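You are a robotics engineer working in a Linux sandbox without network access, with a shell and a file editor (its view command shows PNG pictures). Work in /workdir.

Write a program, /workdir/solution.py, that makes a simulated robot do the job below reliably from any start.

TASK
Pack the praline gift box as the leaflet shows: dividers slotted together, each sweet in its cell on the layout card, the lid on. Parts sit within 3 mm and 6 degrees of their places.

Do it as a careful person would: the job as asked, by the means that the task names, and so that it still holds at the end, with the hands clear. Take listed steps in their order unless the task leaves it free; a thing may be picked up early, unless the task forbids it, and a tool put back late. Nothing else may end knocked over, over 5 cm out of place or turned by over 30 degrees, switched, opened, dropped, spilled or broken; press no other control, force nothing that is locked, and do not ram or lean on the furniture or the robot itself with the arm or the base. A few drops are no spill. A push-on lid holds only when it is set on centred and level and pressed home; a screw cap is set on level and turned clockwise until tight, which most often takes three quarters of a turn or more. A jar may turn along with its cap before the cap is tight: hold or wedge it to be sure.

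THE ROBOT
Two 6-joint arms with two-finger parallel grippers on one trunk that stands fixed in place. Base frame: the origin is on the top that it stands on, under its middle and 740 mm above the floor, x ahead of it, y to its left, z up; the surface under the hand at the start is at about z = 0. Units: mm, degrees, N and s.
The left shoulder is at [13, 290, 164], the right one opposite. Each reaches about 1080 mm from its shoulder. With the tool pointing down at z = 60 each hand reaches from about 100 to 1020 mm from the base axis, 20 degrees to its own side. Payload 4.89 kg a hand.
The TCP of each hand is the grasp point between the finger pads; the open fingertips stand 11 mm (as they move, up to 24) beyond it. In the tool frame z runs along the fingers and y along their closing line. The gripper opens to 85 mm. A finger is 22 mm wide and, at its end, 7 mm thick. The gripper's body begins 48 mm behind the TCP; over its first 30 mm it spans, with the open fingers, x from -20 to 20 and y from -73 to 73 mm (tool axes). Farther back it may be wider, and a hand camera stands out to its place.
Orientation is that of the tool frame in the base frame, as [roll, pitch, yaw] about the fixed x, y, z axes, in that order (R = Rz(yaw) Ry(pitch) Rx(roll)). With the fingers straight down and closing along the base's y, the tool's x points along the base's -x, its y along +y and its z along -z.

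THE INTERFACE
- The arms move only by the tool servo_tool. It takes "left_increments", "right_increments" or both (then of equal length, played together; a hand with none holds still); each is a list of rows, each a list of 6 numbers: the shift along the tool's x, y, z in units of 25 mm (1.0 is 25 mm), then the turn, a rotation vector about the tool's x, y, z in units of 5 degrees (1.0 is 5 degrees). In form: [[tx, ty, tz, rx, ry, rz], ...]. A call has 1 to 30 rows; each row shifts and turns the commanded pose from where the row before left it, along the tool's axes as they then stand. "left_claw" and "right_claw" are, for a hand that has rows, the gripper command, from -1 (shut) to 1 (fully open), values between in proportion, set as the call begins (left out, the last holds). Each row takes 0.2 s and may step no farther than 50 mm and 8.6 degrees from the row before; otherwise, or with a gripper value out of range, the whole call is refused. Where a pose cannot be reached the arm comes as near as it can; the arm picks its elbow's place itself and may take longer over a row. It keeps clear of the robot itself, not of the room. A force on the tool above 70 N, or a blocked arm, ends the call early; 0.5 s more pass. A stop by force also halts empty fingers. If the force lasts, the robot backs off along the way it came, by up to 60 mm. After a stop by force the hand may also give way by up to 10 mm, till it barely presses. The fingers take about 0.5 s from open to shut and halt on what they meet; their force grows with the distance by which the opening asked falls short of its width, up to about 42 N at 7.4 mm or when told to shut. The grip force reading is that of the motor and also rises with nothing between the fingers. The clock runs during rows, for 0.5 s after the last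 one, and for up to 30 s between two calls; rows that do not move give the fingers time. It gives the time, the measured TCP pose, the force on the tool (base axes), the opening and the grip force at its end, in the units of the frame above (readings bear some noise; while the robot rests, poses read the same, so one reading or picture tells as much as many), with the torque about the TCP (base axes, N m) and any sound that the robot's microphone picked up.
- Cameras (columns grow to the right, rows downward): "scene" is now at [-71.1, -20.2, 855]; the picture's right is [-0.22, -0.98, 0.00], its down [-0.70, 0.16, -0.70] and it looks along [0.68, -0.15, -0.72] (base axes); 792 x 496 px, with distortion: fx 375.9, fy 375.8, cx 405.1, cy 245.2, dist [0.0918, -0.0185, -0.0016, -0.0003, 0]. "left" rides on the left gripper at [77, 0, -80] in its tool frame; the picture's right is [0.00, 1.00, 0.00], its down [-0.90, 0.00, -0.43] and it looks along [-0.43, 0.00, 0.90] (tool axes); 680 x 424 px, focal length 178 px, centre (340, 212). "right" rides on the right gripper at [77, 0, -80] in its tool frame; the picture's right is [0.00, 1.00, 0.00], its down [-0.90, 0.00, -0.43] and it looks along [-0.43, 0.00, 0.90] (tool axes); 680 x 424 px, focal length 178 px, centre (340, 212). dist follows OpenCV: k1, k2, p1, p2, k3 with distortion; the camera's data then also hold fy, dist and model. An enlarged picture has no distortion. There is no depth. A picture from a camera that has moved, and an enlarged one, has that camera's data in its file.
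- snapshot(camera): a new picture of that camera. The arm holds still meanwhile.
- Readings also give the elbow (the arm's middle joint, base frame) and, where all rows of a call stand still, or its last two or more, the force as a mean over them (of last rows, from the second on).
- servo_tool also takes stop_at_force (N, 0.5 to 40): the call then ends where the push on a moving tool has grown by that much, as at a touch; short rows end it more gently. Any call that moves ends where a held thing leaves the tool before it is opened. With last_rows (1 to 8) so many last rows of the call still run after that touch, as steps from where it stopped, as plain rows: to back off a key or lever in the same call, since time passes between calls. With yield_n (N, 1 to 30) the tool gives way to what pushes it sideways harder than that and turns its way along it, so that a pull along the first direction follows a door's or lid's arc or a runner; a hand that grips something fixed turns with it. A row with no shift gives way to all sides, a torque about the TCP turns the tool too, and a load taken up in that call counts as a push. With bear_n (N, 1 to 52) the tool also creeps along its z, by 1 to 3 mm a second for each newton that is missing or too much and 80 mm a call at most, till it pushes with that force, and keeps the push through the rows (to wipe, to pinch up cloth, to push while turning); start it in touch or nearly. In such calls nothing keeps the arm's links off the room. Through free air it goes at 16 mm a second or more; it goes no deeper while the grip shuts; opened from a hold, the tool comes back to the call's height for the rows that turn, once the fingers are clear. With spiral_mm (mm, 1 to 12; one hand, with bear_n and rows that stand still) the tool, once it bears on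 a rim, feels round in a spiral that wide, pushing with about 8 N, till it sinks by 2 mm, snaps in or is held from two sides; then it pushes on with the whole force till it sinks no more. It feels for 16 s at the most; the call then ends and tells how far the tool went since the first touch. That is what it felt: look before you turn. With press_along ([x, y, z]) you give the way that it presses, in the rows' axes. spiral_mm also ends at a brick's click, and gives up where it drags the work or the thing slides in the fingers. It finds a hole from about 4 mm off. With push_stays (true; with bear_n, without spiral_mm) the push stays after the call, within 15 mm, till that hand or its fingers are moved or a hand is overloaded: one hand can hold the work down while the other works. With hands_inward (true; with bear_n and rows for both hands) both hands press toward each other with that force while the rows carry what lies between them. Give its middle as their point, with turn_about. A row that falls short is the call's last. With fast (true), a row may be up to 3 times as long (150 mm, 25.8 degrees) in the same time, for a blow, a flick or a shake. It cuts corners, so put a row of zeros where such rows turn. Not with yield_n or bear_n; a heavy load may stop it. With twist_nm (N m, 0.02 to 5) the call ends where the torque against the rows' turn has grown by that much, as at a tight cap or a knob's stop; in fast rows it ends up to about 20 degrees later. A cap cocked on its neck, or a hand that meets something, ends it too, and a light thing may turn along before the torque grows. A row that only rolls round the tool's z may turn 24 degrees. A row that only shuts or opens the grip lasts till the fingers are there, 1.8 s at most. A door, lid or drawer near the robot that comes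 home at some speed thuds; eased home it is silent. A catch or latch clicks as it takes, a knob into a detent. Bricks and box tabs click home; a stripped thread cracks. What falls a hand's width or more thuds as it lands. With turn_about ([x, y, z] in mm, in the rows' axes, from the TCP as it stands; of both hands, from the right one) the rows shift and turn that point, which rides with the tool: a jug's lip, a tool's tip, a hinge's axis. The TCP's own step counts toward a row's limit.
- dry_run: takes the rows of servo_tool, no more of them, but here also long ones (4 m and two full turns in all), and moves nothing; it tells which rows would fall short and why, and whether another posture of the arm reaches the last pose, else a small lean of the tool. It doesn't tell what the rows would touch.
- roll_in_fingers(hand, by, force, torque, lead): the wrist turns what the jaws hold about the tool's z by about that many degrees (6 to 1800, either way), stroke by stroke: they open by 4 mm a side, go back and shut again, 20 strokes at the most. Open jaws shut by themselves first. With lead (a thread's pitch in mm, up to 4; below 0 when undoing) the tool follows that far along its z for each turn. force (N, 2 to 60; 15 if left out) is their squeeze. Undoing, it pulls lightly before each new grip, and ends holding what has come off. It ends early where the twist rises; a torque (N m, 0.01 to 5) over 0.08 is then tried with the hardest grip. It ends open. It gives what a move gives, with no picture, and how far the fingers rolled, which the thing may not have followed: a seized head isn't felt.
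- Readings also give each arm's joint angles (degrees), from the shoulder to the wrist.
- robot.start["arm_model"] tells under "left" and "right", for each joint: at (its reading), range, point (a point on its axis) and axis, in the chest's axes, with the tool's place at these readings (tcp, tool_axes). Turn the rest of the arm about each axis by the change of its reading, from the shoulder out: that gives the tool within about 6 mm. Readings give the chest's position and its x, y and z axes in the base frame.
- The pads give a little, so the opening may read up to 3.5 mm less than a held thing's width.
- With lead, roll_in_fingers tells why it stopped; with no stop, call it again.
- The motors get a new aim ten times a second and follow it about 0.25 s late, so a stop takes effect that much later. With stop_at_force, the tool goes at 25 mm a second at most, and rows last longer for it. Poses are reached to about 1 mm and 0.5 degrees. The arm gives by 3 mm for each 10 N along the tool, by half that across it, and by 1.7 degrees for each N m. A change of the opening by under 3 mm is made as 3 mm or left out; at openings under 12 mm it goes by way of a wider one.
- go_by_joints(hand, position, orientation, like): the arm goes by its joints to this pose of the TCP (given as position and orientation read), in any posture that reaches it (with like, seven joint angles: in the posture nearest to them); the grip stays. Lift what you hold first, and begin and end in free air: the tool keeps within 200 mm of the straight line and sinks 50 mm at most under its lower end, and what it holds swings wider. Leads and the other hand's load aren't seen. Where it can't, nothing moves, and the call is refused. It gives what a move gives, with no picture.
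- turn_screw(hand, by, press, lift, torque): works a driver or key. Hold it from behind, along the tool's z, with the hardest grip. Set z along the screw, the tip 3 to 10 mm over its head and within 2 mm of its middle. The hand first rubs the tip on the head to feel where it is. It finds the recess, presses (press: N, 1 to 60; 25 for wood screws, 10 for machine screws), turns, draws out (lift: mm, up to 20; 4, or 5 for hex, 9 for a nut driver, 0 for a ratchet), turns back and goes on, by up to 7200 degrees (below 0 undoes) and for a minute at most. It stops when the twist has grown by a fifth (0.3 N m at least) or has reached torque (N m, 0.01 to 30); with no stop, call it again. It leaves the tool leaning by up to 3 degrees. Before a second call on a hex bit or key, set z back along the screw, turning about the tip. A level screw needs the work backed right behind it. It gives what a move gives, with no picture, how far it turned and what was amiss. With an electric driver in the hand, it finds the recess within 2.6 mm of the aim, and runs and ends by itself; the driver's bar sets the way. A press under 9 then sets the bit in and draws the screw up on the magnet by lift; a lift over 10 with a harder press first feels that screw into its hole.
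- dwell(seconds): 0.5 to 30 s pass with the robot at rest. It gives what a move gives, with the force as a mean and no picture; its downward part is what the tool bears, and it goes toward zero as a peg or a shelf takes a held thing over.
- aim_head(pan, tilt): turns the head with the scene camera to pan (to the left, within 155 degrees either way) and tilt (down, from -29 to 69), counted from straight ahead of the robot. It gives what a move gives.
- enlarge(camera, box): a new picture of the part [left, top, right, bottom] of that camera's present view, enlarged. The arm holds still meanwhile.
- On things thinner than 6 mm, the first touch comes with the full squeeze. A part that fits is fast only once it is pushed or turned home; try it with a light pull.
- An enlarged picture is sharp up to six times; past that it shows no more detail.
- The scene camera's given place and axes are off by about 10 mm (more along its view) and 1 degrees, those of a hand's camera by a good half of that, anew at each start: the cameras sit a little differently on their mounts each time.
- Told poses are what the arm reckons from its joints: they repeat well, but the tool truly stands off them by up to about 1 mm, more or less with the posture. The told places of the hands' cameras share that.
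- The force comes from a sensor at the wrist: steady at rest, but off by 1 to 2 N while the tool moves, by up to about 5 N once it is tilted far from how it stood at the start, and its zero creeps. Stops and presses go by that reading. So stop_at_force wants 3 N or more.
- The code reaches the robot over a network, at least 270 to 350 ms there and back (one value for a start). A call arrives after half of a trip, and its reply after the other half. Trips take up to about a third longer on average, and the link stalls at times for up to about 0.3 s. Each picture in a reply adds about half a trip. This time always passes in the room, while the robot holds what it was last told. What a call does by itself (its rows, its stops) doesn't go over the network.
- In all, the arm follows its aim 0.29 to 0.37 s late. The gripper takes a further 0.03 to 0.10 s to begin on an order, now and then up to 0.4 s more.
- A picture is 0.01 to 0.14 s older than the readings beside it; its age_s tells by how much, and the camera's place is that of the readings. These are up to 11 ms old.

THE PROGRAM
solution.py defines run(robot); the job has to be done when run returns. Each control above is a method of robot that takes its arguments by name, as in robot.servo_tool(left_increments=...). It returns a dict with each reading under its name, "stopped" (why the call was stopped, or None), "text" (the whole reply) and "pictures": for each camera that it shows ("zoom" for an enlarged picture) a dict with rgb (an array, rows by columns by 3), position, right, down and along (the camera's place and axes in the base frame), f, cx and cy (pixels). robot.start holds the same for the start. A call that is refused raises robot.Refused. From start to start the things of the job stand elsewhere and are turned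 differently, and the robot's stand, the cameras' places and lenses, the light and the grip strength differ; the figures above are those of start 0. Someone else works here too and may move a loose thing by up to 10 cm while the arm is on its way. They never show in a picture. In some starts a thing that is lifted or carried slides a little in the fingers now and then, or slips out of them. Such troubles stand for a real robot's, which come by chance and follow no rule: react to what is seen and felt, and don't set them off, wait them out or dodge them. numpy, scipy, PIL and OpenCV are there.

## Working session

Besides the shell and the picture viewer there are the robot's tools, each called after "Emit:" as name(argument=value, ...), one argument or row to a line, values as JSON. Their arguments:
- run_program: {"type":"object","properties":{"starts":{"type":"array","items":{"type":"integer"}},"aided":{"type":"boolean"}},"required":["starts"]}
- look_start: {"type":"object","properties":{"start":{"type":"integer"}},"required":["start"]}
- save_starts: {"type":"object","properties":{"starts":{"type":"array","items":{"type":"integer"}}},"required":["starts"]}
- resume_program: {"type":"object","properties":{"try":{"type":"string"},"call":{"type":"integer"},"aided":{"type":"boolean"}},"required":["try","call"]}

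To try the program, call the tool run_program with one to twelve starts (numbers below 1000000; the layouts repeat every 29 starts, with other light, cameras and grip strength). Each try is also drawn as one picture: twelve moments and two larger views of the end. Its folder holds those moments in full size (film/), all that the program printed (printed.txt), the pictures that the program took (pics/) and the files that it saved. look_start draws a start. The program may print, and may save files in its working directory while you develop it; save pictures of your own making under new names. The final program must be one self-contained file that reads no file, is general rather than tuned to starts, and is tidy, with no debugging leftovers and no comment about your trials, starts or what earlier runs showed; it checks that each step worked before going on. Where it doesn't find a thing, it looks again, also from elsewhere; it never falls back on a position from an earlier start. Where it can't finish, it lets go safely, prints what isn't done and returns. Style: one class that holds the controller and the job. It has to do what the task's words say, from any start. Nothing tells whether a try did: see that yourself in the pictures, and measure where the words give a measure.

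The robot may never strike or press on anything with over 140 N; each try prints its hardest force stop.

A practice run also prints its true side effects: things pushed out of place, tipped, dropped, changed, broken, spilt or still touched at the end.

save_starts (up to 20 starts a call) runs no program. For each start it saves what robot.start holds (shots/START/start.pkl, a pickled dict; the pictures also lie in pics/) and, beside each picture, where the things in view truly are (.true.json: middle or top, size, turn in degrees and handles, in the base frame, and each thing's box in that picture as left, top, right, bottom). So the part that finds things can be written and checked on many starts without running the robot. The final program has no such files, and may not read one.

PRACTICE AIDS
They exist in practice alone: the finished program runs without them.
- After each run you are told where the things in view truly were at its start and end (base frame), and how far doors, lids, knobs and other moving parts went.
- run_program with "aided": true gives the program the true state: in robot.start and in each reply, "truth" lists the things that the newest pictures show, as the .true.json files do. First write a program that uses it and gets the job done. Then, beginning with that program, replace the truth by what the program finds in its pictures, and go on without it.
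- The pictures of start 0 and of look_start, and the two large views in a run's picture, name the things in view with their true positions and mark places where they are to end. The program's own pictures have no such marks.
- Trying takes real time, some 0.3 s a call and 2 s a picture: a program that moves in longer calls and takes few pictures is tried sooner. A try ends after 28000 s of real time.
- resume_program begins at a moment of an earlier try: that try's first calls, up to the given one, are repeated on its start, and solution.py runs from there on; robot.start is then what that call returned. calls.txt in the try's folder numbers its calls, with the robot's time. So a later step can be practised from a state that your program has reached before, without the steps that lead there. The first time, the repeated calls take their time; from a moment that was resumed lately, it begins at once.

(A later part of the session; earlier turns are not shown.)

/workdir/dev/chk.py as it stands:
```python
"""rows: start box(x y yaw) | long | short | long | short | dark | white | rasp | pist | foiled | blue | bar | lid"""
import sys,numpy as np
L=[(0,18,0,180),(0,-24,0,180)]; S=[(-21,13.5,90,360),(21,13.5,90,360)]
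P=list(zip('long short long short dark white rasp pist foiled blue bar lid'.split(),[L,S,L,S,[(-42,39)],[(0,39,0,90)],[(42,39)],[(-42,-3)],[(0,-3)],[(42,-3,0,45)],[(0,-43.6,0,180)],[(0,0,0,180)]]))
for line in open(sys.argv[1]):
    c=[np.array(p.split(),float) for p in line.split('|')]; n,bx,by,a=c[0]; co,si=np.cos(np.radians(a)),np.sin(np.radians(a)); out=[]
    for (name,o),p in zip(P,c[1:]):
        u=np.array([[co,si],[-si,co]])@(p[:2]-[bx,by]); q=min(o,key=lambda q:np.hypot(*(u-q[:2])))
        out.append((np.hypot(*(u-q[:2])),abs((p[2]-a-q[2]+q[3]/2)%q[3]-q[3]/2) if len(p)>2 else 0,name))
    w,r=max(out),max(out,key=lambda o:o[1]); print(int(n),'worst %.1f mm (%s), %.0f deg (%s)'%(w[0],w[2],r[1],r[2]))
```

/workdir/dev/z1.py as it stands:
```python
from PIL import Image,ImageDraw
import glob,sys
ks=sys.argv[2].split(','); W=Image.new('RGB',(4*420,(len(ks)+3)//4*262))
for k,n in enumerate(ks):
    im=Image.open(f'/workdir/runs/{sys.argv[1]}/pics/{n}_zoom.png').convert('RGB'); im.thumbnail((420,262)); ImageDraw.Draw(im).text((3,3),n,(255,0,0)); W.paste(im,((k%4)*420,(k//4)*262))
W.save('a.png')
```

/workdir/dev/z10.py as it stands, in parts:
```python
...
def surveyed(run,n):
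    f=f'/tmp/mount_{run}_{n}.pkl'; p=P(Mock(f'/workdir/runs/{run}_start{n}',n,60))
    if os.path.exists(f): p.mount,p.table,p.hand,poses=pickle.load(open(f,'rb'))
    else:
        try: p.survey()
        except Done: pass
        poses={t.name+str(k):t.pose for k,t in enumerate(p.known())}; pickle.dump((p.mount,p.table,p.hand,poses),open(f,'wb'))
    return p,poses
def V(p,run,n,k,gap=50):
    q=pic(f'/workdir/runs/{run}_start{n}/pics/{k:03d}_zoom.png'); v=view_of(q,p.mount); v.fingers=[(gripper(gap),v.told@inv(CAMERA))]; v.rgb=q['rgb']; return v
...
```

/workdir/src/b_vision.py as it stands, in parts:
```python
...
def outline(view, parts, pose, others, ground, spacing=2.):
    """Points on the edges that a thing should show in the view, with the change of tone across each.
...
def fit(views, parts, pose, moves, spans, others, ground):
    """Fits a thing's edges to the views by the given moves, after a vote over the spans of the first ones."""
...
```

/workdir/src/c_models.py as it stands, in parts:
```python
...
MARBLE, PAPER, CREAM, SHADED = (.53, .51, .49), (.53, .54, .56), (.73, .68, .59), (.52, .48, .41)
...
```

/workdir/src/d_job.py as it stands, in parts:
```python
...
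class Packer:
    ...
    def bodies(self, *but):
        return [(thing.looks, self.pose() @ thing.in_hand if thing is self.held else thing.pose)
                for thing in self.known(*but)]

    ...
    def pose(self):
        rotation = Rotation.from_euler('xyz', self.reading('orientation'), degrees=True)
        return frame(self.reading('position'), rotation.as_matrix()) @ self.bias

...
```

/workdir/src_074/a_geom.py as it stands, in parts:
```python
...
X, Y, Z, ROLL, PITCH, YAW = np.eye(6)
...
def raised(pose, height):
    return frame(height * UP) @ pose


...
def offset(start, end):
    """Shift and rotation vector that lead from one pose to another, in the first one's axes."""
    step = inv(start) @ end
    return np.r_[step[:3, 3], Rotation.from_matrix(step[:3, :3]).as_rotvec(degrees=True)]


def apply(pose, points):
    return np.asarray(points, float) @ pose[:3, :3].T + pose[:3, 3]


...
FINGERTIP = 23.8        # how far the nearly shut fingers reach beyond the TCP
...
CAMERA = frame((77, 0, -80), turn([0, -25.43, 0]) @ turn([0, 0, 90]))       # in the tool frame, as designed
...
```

```bash
cd /workdir/dev; sed -i 's/\[(42,39)\]/[(42,39,0,36)]/' chk.py; cat > ends076.txt <<'E'
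250 744 400 141 | 733 386 141 | 753 376 -127 | 759 419 142 | 720 403 -127 | 753 344 | 720 369 141 | 687 396 140 | 780 377 | 745 402 | 714 429 145 | 772 433 141 | 745 400 141
252 754 376 142 | 744 362 142 | 763 352 -128 | 769 395 142 | 730 378 -127 | 764 319 | 731 345 142 | 698 370 103 | 790 352 | 756 378 | 724 403 145 | 781 410 143 | 755 376 142
253 748 -205 84 | 730 -203 84 | 732 -224 174 | 772 -207 84 | 737 -182 174 | 705 -241 | 710 -200 84 | 714 -158 83 | 748 -247 | 751 -204 | 757 -164 81 | 792 -209 84 | 748 -205 84
254 743 389 144 | 733 375 144 | 753 366 -126 | 757 409 144 | 719 391 -126 | 755 333 | 720 358 144 | 686 383 144 | 779 367 | 745 392 | 711 417 147 | 769 425 144 | 743 389 144
255 758 -197 92 | 740 -198 92 | 745 -218 -178 | 782 -196 92 | 744 -177 -178 | 720 -241 | 719 -199 92 | 718 -156 95 | 762 -238 | 760 -197 | 759 -155 89 | 802 -196 92 | 758 -198 92
256 349 95 -88 | 325 94 -88 | 364 74 2 | 367 95 -88 | 362 116 2 | 387 138 | 389 95 -89 | 389 54 -88 | 345 136 | 346 95 | 347 53 -92 | 305 93 -88 | 349 95 -88
257 764 387 138 | 752 373 138 | 771 363 -132 | 780 404 138 | 739 391 -132 | 769 330 | 739 358 138 | 707 387 139 | 798 361 | 766 389 | 735 417 134 | 793 419 138 | 765 387 138
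258 356 102 -90 | 375 102 -90 | 370 123 1 | 332 102 90 | 370 81 1 | 395 144 | 396 101 -90 | 395 60 -92 | 352 144 | 354 102 | 354 59 -92 | 313 101 -90 | 357 102 -90
259 727 422 138 | 715 409 138 | 733 398 -132 | 743 440 138 | 702 426 -131 | 733 366 | 701 394 138 | 670 421 138 | 761 397 | 729 424 | 697 453 142 | 755 454 138 | 727 422 138
E
python3 chk.py ends076.txt; ls ../runs/076_start251/pics | grep png | cut -c1-3 | tr '\n' ' '
```

```text
250 worst 1.8 mm (pist), 4 deg (blue)
252 worst 1.7 mm (blue), 3 deg (rasp)
253 worst 1.7 mm (dark), 3 deg (blue)
254 worst 1.1 mm (short), 3 deg (blue)
255 worst 1.0 mm (foiled), 3 deg (rasp)
256 worst 1.7 mm (white), 4 deg (blue)
257 worst 1.1 mm (white), 4 deg (blue)
258 worst 1.4 mm (white), 2 deg (rasp)
259 worst 1.4 mm (dark), 4 deg (blue)
000 000 000 006 007 009 013 014 015 018 019 020 023 026 028 031 034 036 039 040 041 042 045 046 047 048 053 057 058 059 060 061 063 064 065 067 070 072 074 075 077 078 079 083 085 088 096 102 104 106 109 111 118 121 127 133 135 137 139 142 152 159 161 163 165 167 170 172 174 178 180 182 193 199 201 203 205 208 216 220 224 229 233 238 243 253 255 258 260 262 264 266 268 271 277 279 281 283 286 288 290 292 299 301 303 305 307 309 311 314 324 326 328 330 332 334 337 339 341 351 353 355 357 359 361 364 371 373 375 377 379 381 384 393 395 397 399 401 403 406 415 417 419 421 423 426 428 430 436 438 440 442 444 446 449 455 457 459 461 463 465 468 474 476 478 480 482 484 486 493 495 497 499 501 503 505 512 514 516 518 520 522 524 530 533 535 537 539 541 543 549 551 553 555 558 560 562 
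```

View /workdir/runs/076_start251/film.png

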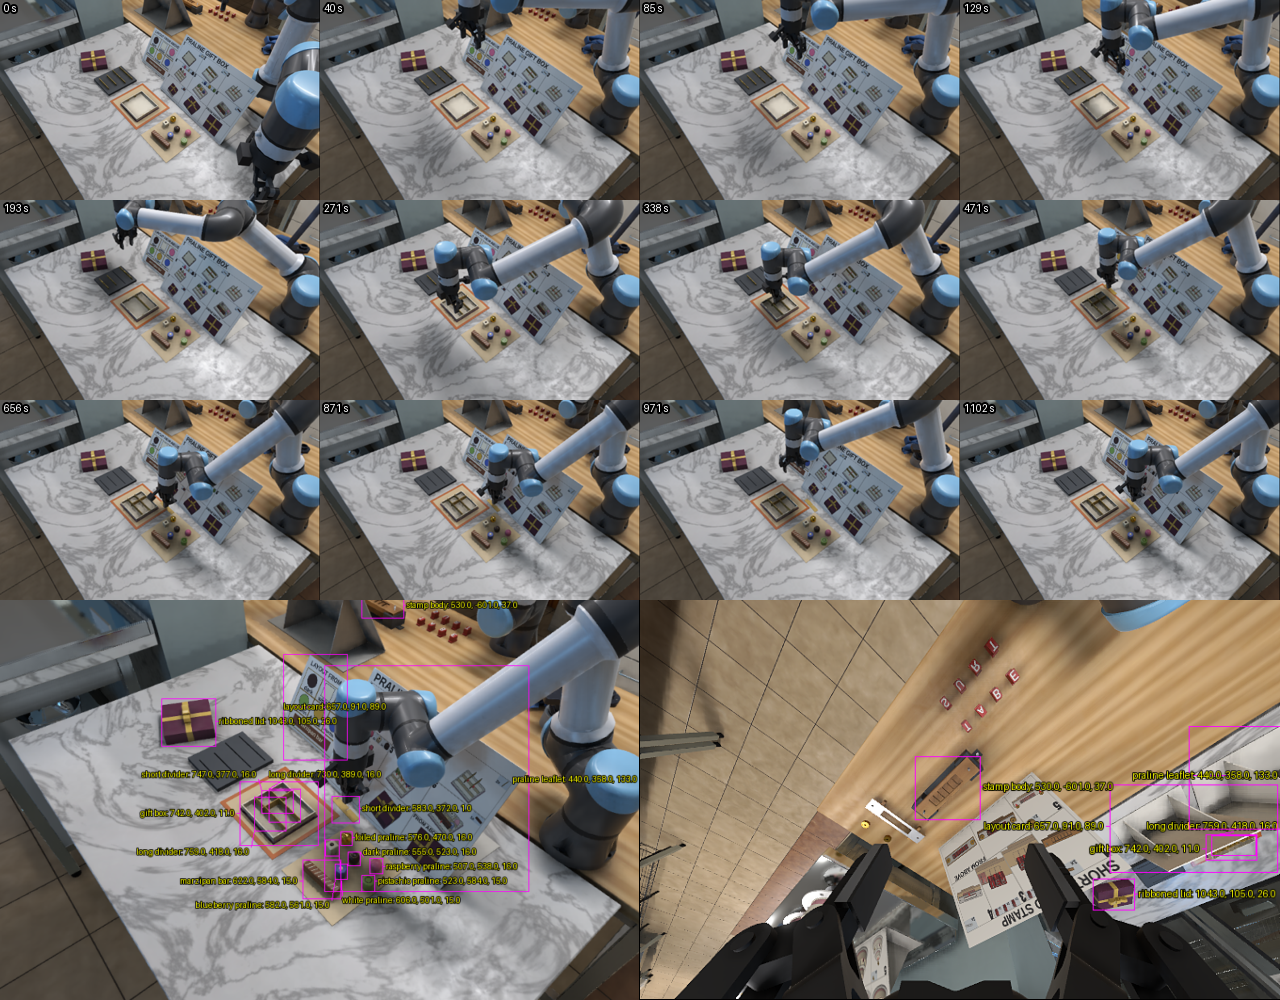

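```bash
cd /workdir/dev; python3 z1.py 076_start251 178,180,182,193,199,201,203,205,208,216,220,224,229,233,238,243,253,255,258,260; sed -n '/def free_spots/,/def let_go/p' ../src/d_job.py;  sed -n '/def best_plan/,/def take_from_cell/p' ../src/d_job.py
```

```text
    def free_spots(self, thing, standing, margin):
        """Poses on the mat, the board and the rack that leave this margin round the standing thing, nearest first."""
        height = self.relief_without(thing, self.box.pose[:3, 3], 400)
        foot, grid = apply(standing, thing.core[:80]) * [1, 1, 0], range(-105, 106, 15)
        spots = np.array([base.pose @ flat(x, y, base.height, yaw) for base in (self.mat, self.board, self.rack)
                          for x, y, yaw in product(grid, grid, range(0, 360, 30))])
        spots = spots[abs(sunk(foot, spots, height)).max(1) < 0.8]
        spots = spots[sunk(widened(foot, margin), spots, height).max(1, initial=0) < 0.8]
        return spots[np.argsort(norm((spots - self.aim)[:, :2, 3], axis=1))[:1000]]

    def resting_place(self, thing):
        """The tool's pose that stands the held thing on a free spot nearby, where it can be taken again."""
        obstacles = self.everything(thing)
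        for stance, margin in product(stances(thing, thing.in_hand), (26, 16, 4)):
            standing = stance.tool @ thing.in_hand
            spots = self.free_spots(thing, standing, margin)
            if thing.soft and slant(standing) > 45:
                next_grips = [hold(0, 0, 2, bearing(standing[:, 2]) + 180 * (lean > 0), lean) for lean in (-30, 60)]
            else:
                next_grips = [hold(0, 0, thing.grips[0][1], yaw) for yaw in (0, 180)]
            if len(spots):
                rooms = np.max([clearance(self.hand, spots @ grip, obstacles) for grip in next_grips], axis=0)
                plans = [Bag(tool=raised(tool, 6), worth=min(room, ROOM) - norm(offset(self.aim, tool)) / 12)
                         for tool, room in zip(spots @ stance.tool, rooms) if room > LEAST_ROOM]
                if plan := self.best_plan(plans, obstacles):
                    return plan.tool
        return None

    def let_go(self):
    def best_plan(self, plans, obstacles):
        """The plan of most worth among those whose tool pose the arm can take."""
        plans = [plan for plan in plans if plan.worth > -np.inf]
        rooms = clearance(self.hand, [plan.tool for plan in plans], obstacles) if plans else []
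        for plan, room in zip(plans, rooms):
            plan.worth += min(room, ROOM) if room > LEAST_ROOM else -np.inf
        for plan in sorted(plans, key=lambda plan: -plan.worth)[:30]:
            if plan.worth > -np.inf and self.way_to(plan.tool).room > 0:
                return plan
        return None

    def take_by_edges(self, thing):
        """Takes a divider that lies flat by its long edges, or first pushes it to where the fingers reach under them.

        The fingertips keep off the ground, as they would otherwise wedge on the divider. Where they can't reach
        under it, the grip is unsure, and every third try is left to the rake.
        """
        height, plans = self.relief_without(thing, thing.pose[:3, 3], 300), []
        liking_for_depth = self.random.uniform(30, 70)
        for along, aside, yaw in product(np.linspace(-1, 1, 17) * thing.radius, (0, -1.2, 1.2), (0, 180)):
            tool = edge_grip(thing, along, aside, yaw)
            depth = min(-sunk(fingers(CELL_GAP, 0, thing.height), tool[None], height).max(), 4)
            deep, balanced = depth > 0.8, abs(along) < PAD_HALF_WIDTH - 2
            if depth > -0.8:
                worth = liking_for_depth * deep + 50 * balanced - 0.2 * abs(along) - 8 * abs(aside)
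                plans.append(Bag(tool=raised(tool, 0.6 - depth), deep=deep, balanced=balanced,
                                 worth=worth - 0.01 * abs(offset(self.aim, tool)[5])))
        plan = self.best_plan(plans, self.everything(thing))
        if not (plan and plan.deep and plan.balanced) and self.push_along(thing, height, 1.2):
            return True
        if not plan:
            return self.push_along(thing, height, -0.7)
        if not plan.deep and thing.tries % 3 == 0:
            return False
        self.reach_for(thing, inv(thing.pose) @ plan.tool, CELL_GAP)
        self.grip(EDGE_GRIP)
        self.lift(thing, inv(plan.tool) @ thing.pose)
        if plan.balanced:
            self.topple(thing)
        return True

    def plan_push(self, thing, height, depth):
        """The shortest push along a flat divider after which the fingers reach this deep under its middle.

        Its rear end has to stay on what it lies on, so that it can tip over an edge but not fall off.
        """
        middle, across, plans = apply(thing.pose, thing.patches.middle), thing.pose[:3, 2], []
        spine, obstacles = thing.core[abs(thing.core[:, 2] - thing.height / 2) < 7], self.everything(thing)
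        for ahead, aside, yaw in product((thing.pose[:3, 0], -thing.pose[:3, 0]), (0, -5, 5), (0, 180)):
            rear = middle - thing.radius * ahead
            tool = hold(*(rear - (PAD_HALF_WIDTH + 5) * ahead + aside * across - 0.3 * UP), bearing(ahead) + yaw)
            shifts = np.array([frame(far * unit(ahead * [1, 1, 0])) for far in range(5, 180, 5)])
            blocked = np.maximum(sunk(spine, shifts @ raised(thing.pose, 0.8), height).max(1),
                                 sunk(fingers(0), shifts @ tool, height).max(1)) > 0
            borne = sunk(rear + 10 * ahead + np.outer((-8, 8), across), shifts, height).min(1) > -2
            depths = -sunk(fingers(CELL_GAP, 3), shifts @ edge_grip(thing), height).max(1)
            for k in np.flatnonzero((depths > depth) & borne & ~np.maximum.accumulate(blocked))[:1]:
                stroke = shifts[k, :3, 3] + 5 * ahead * [1, 1, 0]
                if clearance(self.hand, [frame(stroke) @ tool], obstacles)[0] > LEAST_ROOM:
                    worth = -2 * k - 4 * abs(aside) - 0.01 * abs(offset(self.aim, tool)[5])
                    plans.append(Bag(tool=tool, stroke=stroke, pose=shifts[k] @ thing.pose, worth=worth))
        return self.best_plan(plans, obstacles)

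    def push_along(self, thing, height, depth):
        """Pushes a flat divider by its end with the shut fingers, if there is a push that helps."""
        plan = self.plan_push(thing, height, depth)
        if plan:
            self.travel(raised(plan.tool, 20), 0)
            self.look(self.points([thing]))
            self.go(raised(plan.tool, 8), 10)
            if self.lower(self.pose()[2, 3] - plan.tool[2, 3], 2, 3) > 6:
                self.follow(sweep(self.hand, self.aim, frame(plan.stroke) @ self.aim, 5), stop_at_force=5)
                thing.pose = plan.pose
            self.withdraw()
        return plan

    def topple(self, thing):
        """Points the hand upward and opens it a little, so that the divider falls flat on the lower finger."""
        outward, plans = bearing(self.aim[:3, 3] - shoulder(self.hand)), []
        for far, z, spin, roll in product((0, 100, 200, 300), range(260, 500, 60), range(-60, 61, 20), (90, 270)):
            tool = (flat(*self.aim[:2, 3], z, outward) @ flat(far, 0, 0, spin)
                    @ frame(rotation=turn([0, 75, 0])) @ flat(0, 0, 0, roll))
            if (tool @ thing.in_hand)[2, 2] > 0:
                plans.append(Bag(tool=tool, worth=-0.05 * (far + z + abs(spin))))
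        plan = self.best_plan(plans, self.obstacles())
        if not plan or not self.holding(thing):
            raise Trouble(f'could not turn the {thing.name} up')
        self.travel(plan.tool)
        self.follow([self.aim] * 5, CELL_GAP - 1)
        self.grip(0)
        fall = turn(90 * np.cross(UP, thing.in_hand[:3, 2]))
        thing.in_hand = frame((thing.in_hand[0, 3], 0, FINGERTIP - 0.5), fall @ thing.in_hand[:3, :3])

    def take_from_cell(self, thing):
```

View /workdir/dev/a.png

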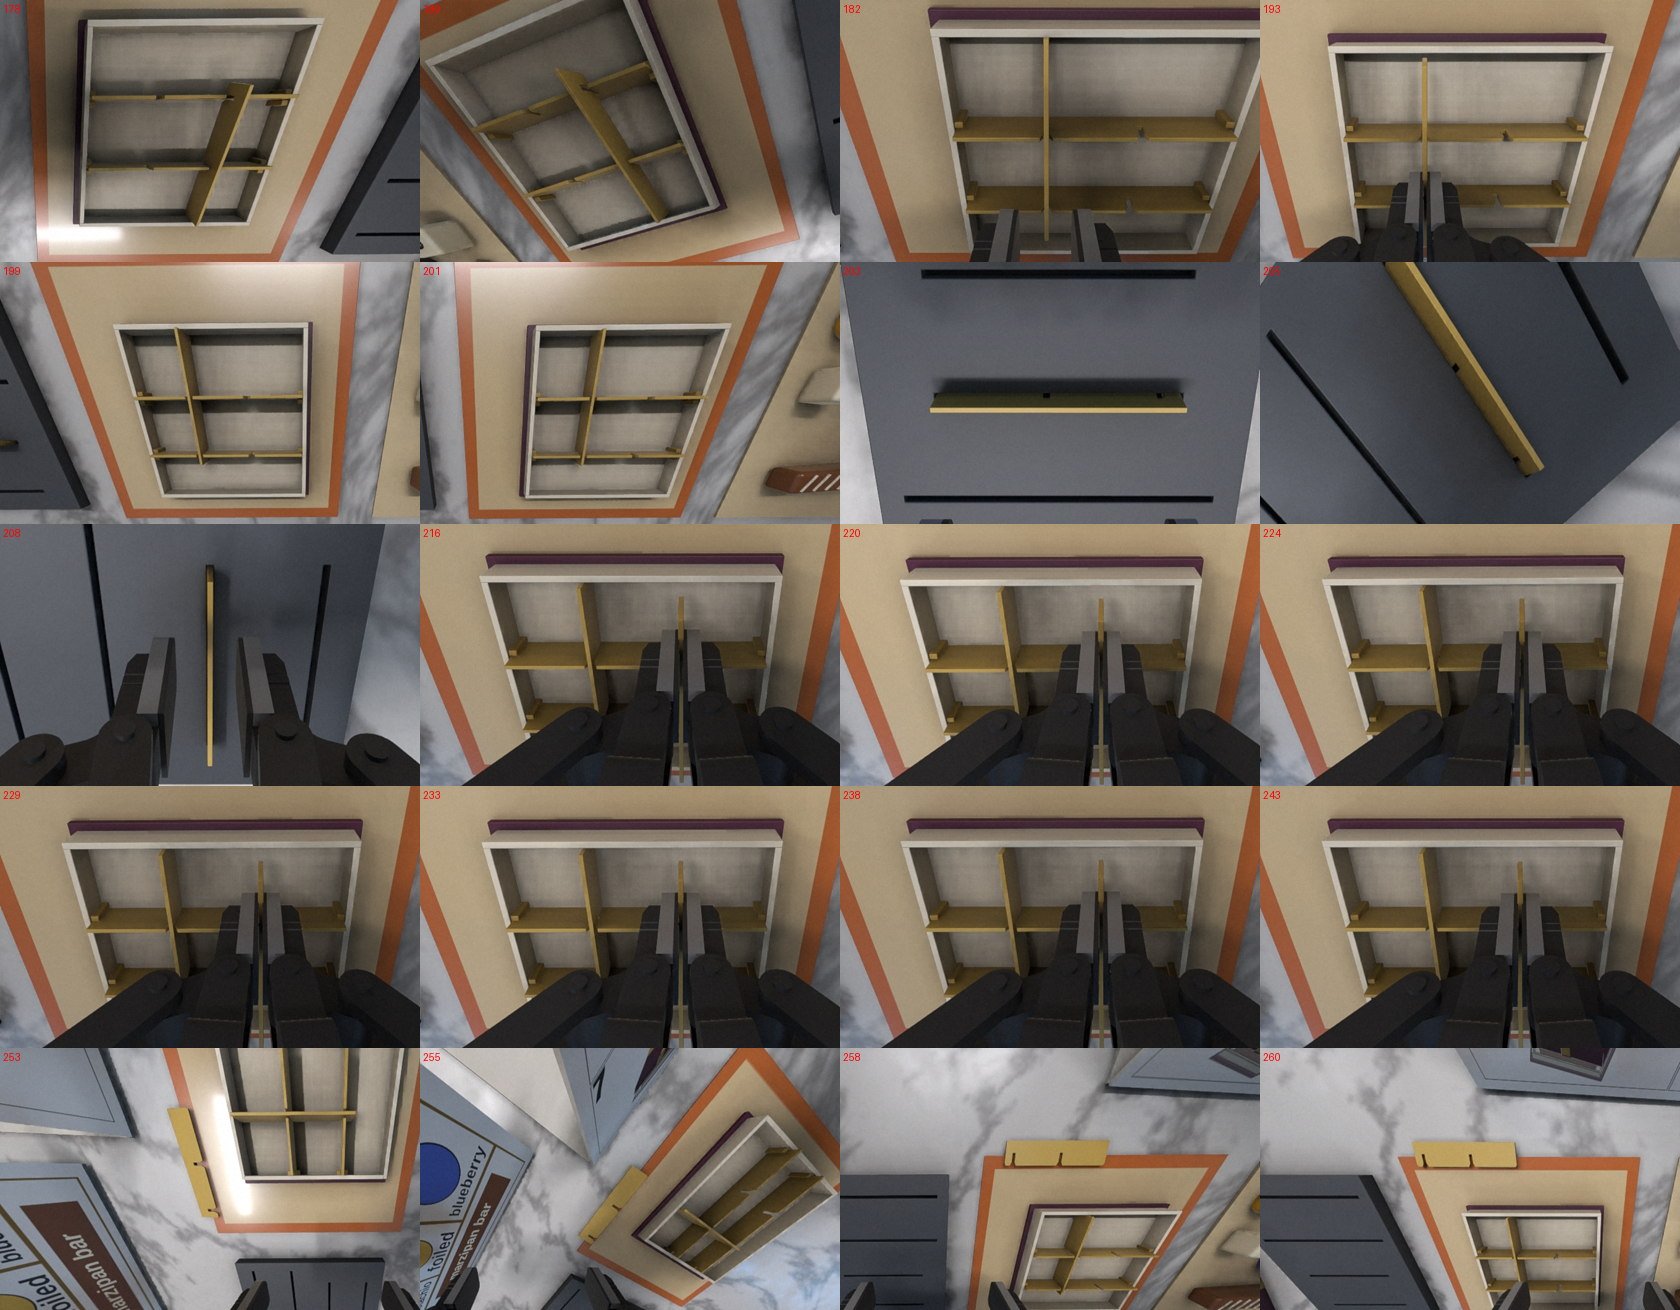

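```bash
cd /workdir/dev; cat > z20.py <<'E'
from z10 import *
run,n=sys.argv[1],int(sys.argv[2]); ks=list(map(int,sys.argv[3].split(',')))
p,poses=surveyed(run,n)
for t in [p.mat,p.board,p.rack,p.box,p.leaflet,p.card,*p.to_pack]:
    k=[k for k in poses if k.rstrip('0123456789')==t.name]
    if k: t.pose=poses.pop(k[0])
for t in p.dividers[:2]: t.pose=p.box.pose@t.place
p.dividers[2].pose=p.dividers[3].pose=None
print('mount',offset(np.eye(4),p.mount))
ims=[]
for k in ks:
    v=V(p,run,n,k,1.9); T=v.told@inv(CAMERA)
    f=fit([v],p.box.parts,p.box.pose,np.array([X,Y,YAW]),(3,3,2),p.bodies(p.box),p.box.ground); box=f.pose
    th=min(p.dividers[2:],key=lambda t:norm((box@t.place-T)[:2,3])); goal=raised(box@th.place,23)
    loc=inv(goal)@T; print(k,'box',offset(p.box.pose,box)[[0,1,5]],'tool in goal',loc[:3,3],'tip',apply(loc,(0,0,FINGERTIP)),'z',loc[:3,2],'x',loc[:3,0])
    e=outline(v,th.parts,goal,p.bodies(),CREAM,1.); im=v.rgb.copy()
    c=e.pixels[e.pixels[:,1].argmin()]; s=5
    im=cv2.warpAffine(im,np.array([[s,0,125-s*c[0]],[0,s,100-s*c[1]]]),(250,450),flags=cv2.INTER_CUBIC)
    for q in e.pixels: cv2.circle(im,tuple(((q-c)*s+(125,100)).round().astype(int)),1,(0,255,0),-1)
    ims.append(im)
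cv2.imwrite('a.png',np.hstack(ims)[...,::-1])
E
python3 z20.py 076 251 152,193,216,224,229,238,243 | tail -8 | cut -c1-200; sed -n '/^def divider/,/^def /p' ../src/c_models.py; sed -n '/^def stances/,/^def /p' ../src/c_models.py
```

```text
mount [  0.41  -0.25 -12.08  -0.57   0.01   0.22]
152 box [ 0.02  0.16 -0.12] tool in goal [30.36  0.02 35.58] tip [26.27 -0.06 12.13] z [-0.17 -0.   -0.99] x [ 0.99  0.   -0.17]
193 box [-0.36 -0.03 -0.02] tool in goal [-15.79  -0.06  33.67] tip [-15.79  -0.18   9.87] z [ 0. -0. -1.] x [1. 0. 0.]
216 box [-0.56 -0.12 -0.08] tool in goal [24.1  -0.95 33.57] tip [24.1  -0.82  9.77] z [ 0.    0.01 -1.  ] x [1. 0. 0.]
224 box [-0.49 -0.05 -0.1 ] tool in goal [24.58 -0.26 34.49] tip [24.57 -0.28 10.69] z [-0. -0. -1.] x [ 1. -0. -0.]
229 box [-0.57 -0.28 -0.11] tool in goal [25.39 -0.34 33.97] tip [25.39 -0.36 10.17] z [-0. -0. -1.] x [ 1. -0. -0.]
238 box [-0.62 -0.58 -0.14] tool in goal [25.44 -0.24 33.82] tip [25.42 -0.24 10.02] z [-0. -0. -1.] x [ 1.  0. -0.]
243 box [-0.71 -0.48 -0.13] tool in goal [24.85  0.31 34.58] tip [24.88  0.28 10.78] z [ 0. -0. -1.] x [1. 0. 0.]
def divider(long, place):
    """Long dividers have their notches up, short ones down and towards one end."""
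    half, notches = (61.5, CROSSINGS) if long else (45, [y - SHORT_MIDDLE for y in GUIDES[::-1]])
    back, middle, bevel, mouth = (0, 10, 18, 20) if long else (20, 10, 2, 0)
    parts = [block((-half, half), (-1, 1), (back, middle), GOLD)]
    for start, end in zip([-half - 1.35, *notches], [*notches, half + 1.35]):
        teeth = [(x, y, z) for z, gap in (((back + middle) / 2, 1.35), (bevel, 1.35), (mouth, 2.45)) for y in (-1, 1)
                 for x in (start + (gap if start > -half else 1.35), end - (gap if end < half else 1.35))]
        parts.append(solid(teeth, GOLD))
    holes = [block((x - 1.35, x + 1.35), (-1.1, 1.1), (6, 10), DARK) for x in notches]
    grips = [0] if long else [np.mean(notches), np.mean(notches) + 42]
    tips = [(side * x, 0, 19) for side in (-1, 1) for x in half + np.linspace(-14, 14, 40)]
    return thing_of(('long' if long else 'short') + ' divider', parts, SLATE, 180, 1.5, RACK_SLOT, 5, (), tips, 0.55,
                    place=place, symmetry=180 if long else 360, key=None if long else holes, width=2,
                    standpoints=(-75, 75), grips=[(x, 10, yaw) for x in grips for yaw in (0, 180)])


def sweet(name, parts, symmetry=None, width=27, grip_yaws=range(0, 360, 30), domed=False, twins=()):
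def stances(thing, in_hand):
    """Tool poses in which the held thing stands on the origin, ranked by how much is left to do to get it upright.

    A divider that is upside down is stood aslant, so that it falls flat.
    """
    axis = in_hand[:3, 2 if abs(in_hand[1, 2]) < 0.7 else 0]
    found = []
    for lean in wrap(bearing([-axis[2], axis[0]]) + np.arange(0, 360, 90)):
        tool = hold(0, 0, 0, 0, np.clip(lean, *LEANS))
        x, y, z = (tool @ in_hand)[2, :3]
        rank, askew = 1 - z + 0.5 * abs(y), abs(lean - np.clip(lean, *LEANS))
        if not thing.soft and z < -0.5:
            tool = frame(rotation=turn([25, 0, 0])) @ tool
        points = apply(tool @ in_hand, thing.core)
        if askew <= 15 and (abs(x) < 0.5 or thing.radius < 20 or thing.soft and askew == 0):
            foot = np.r_[points[:, :2].mean(0), points[:, 2].min()]
            found.append(Bag(rank=rank + askew / 100, tool=frame(-foot) @ tool))
    return sorted(found, key=lambda stance: stance.rank)


def rounded(length, width, top, radius, colour):
```

View /workdir/dev/a.png

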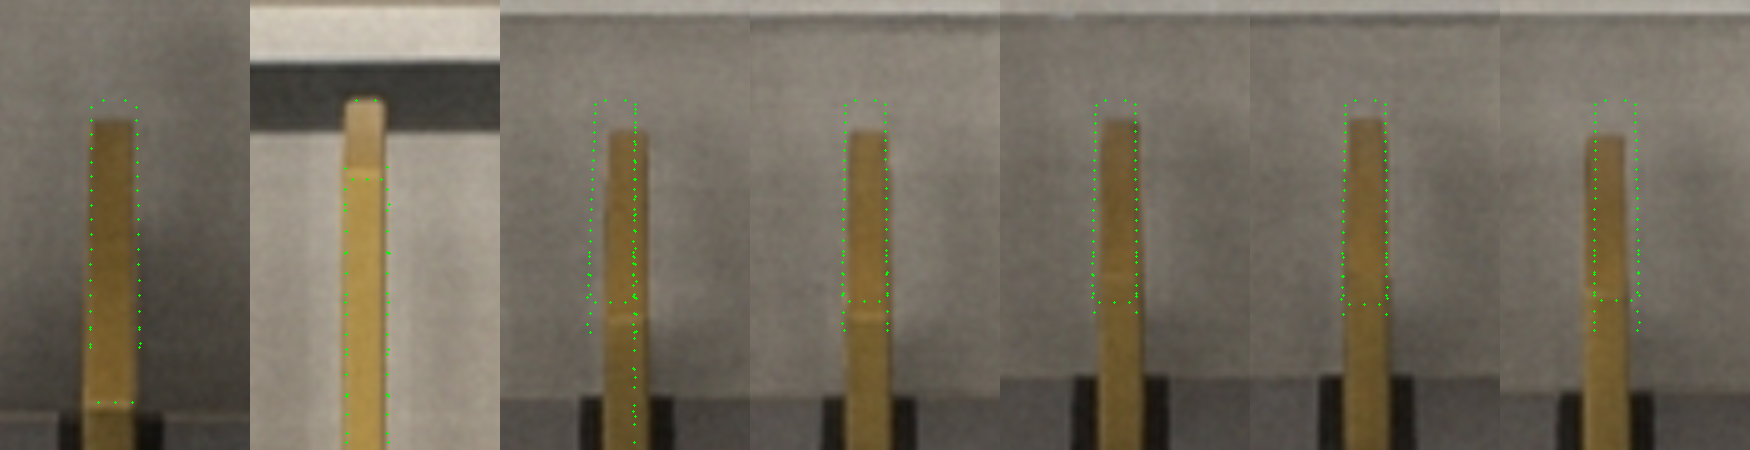

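```bash
cd /workdir/dev; python3 z1.py 076_start251 268,271,283,292,305,314,330,341,357,364,377,384,399,406,421,430,442,449,461,468,480,486,499,505,518,524,537,543,555,562,560,558
```

```text
(no output)
```

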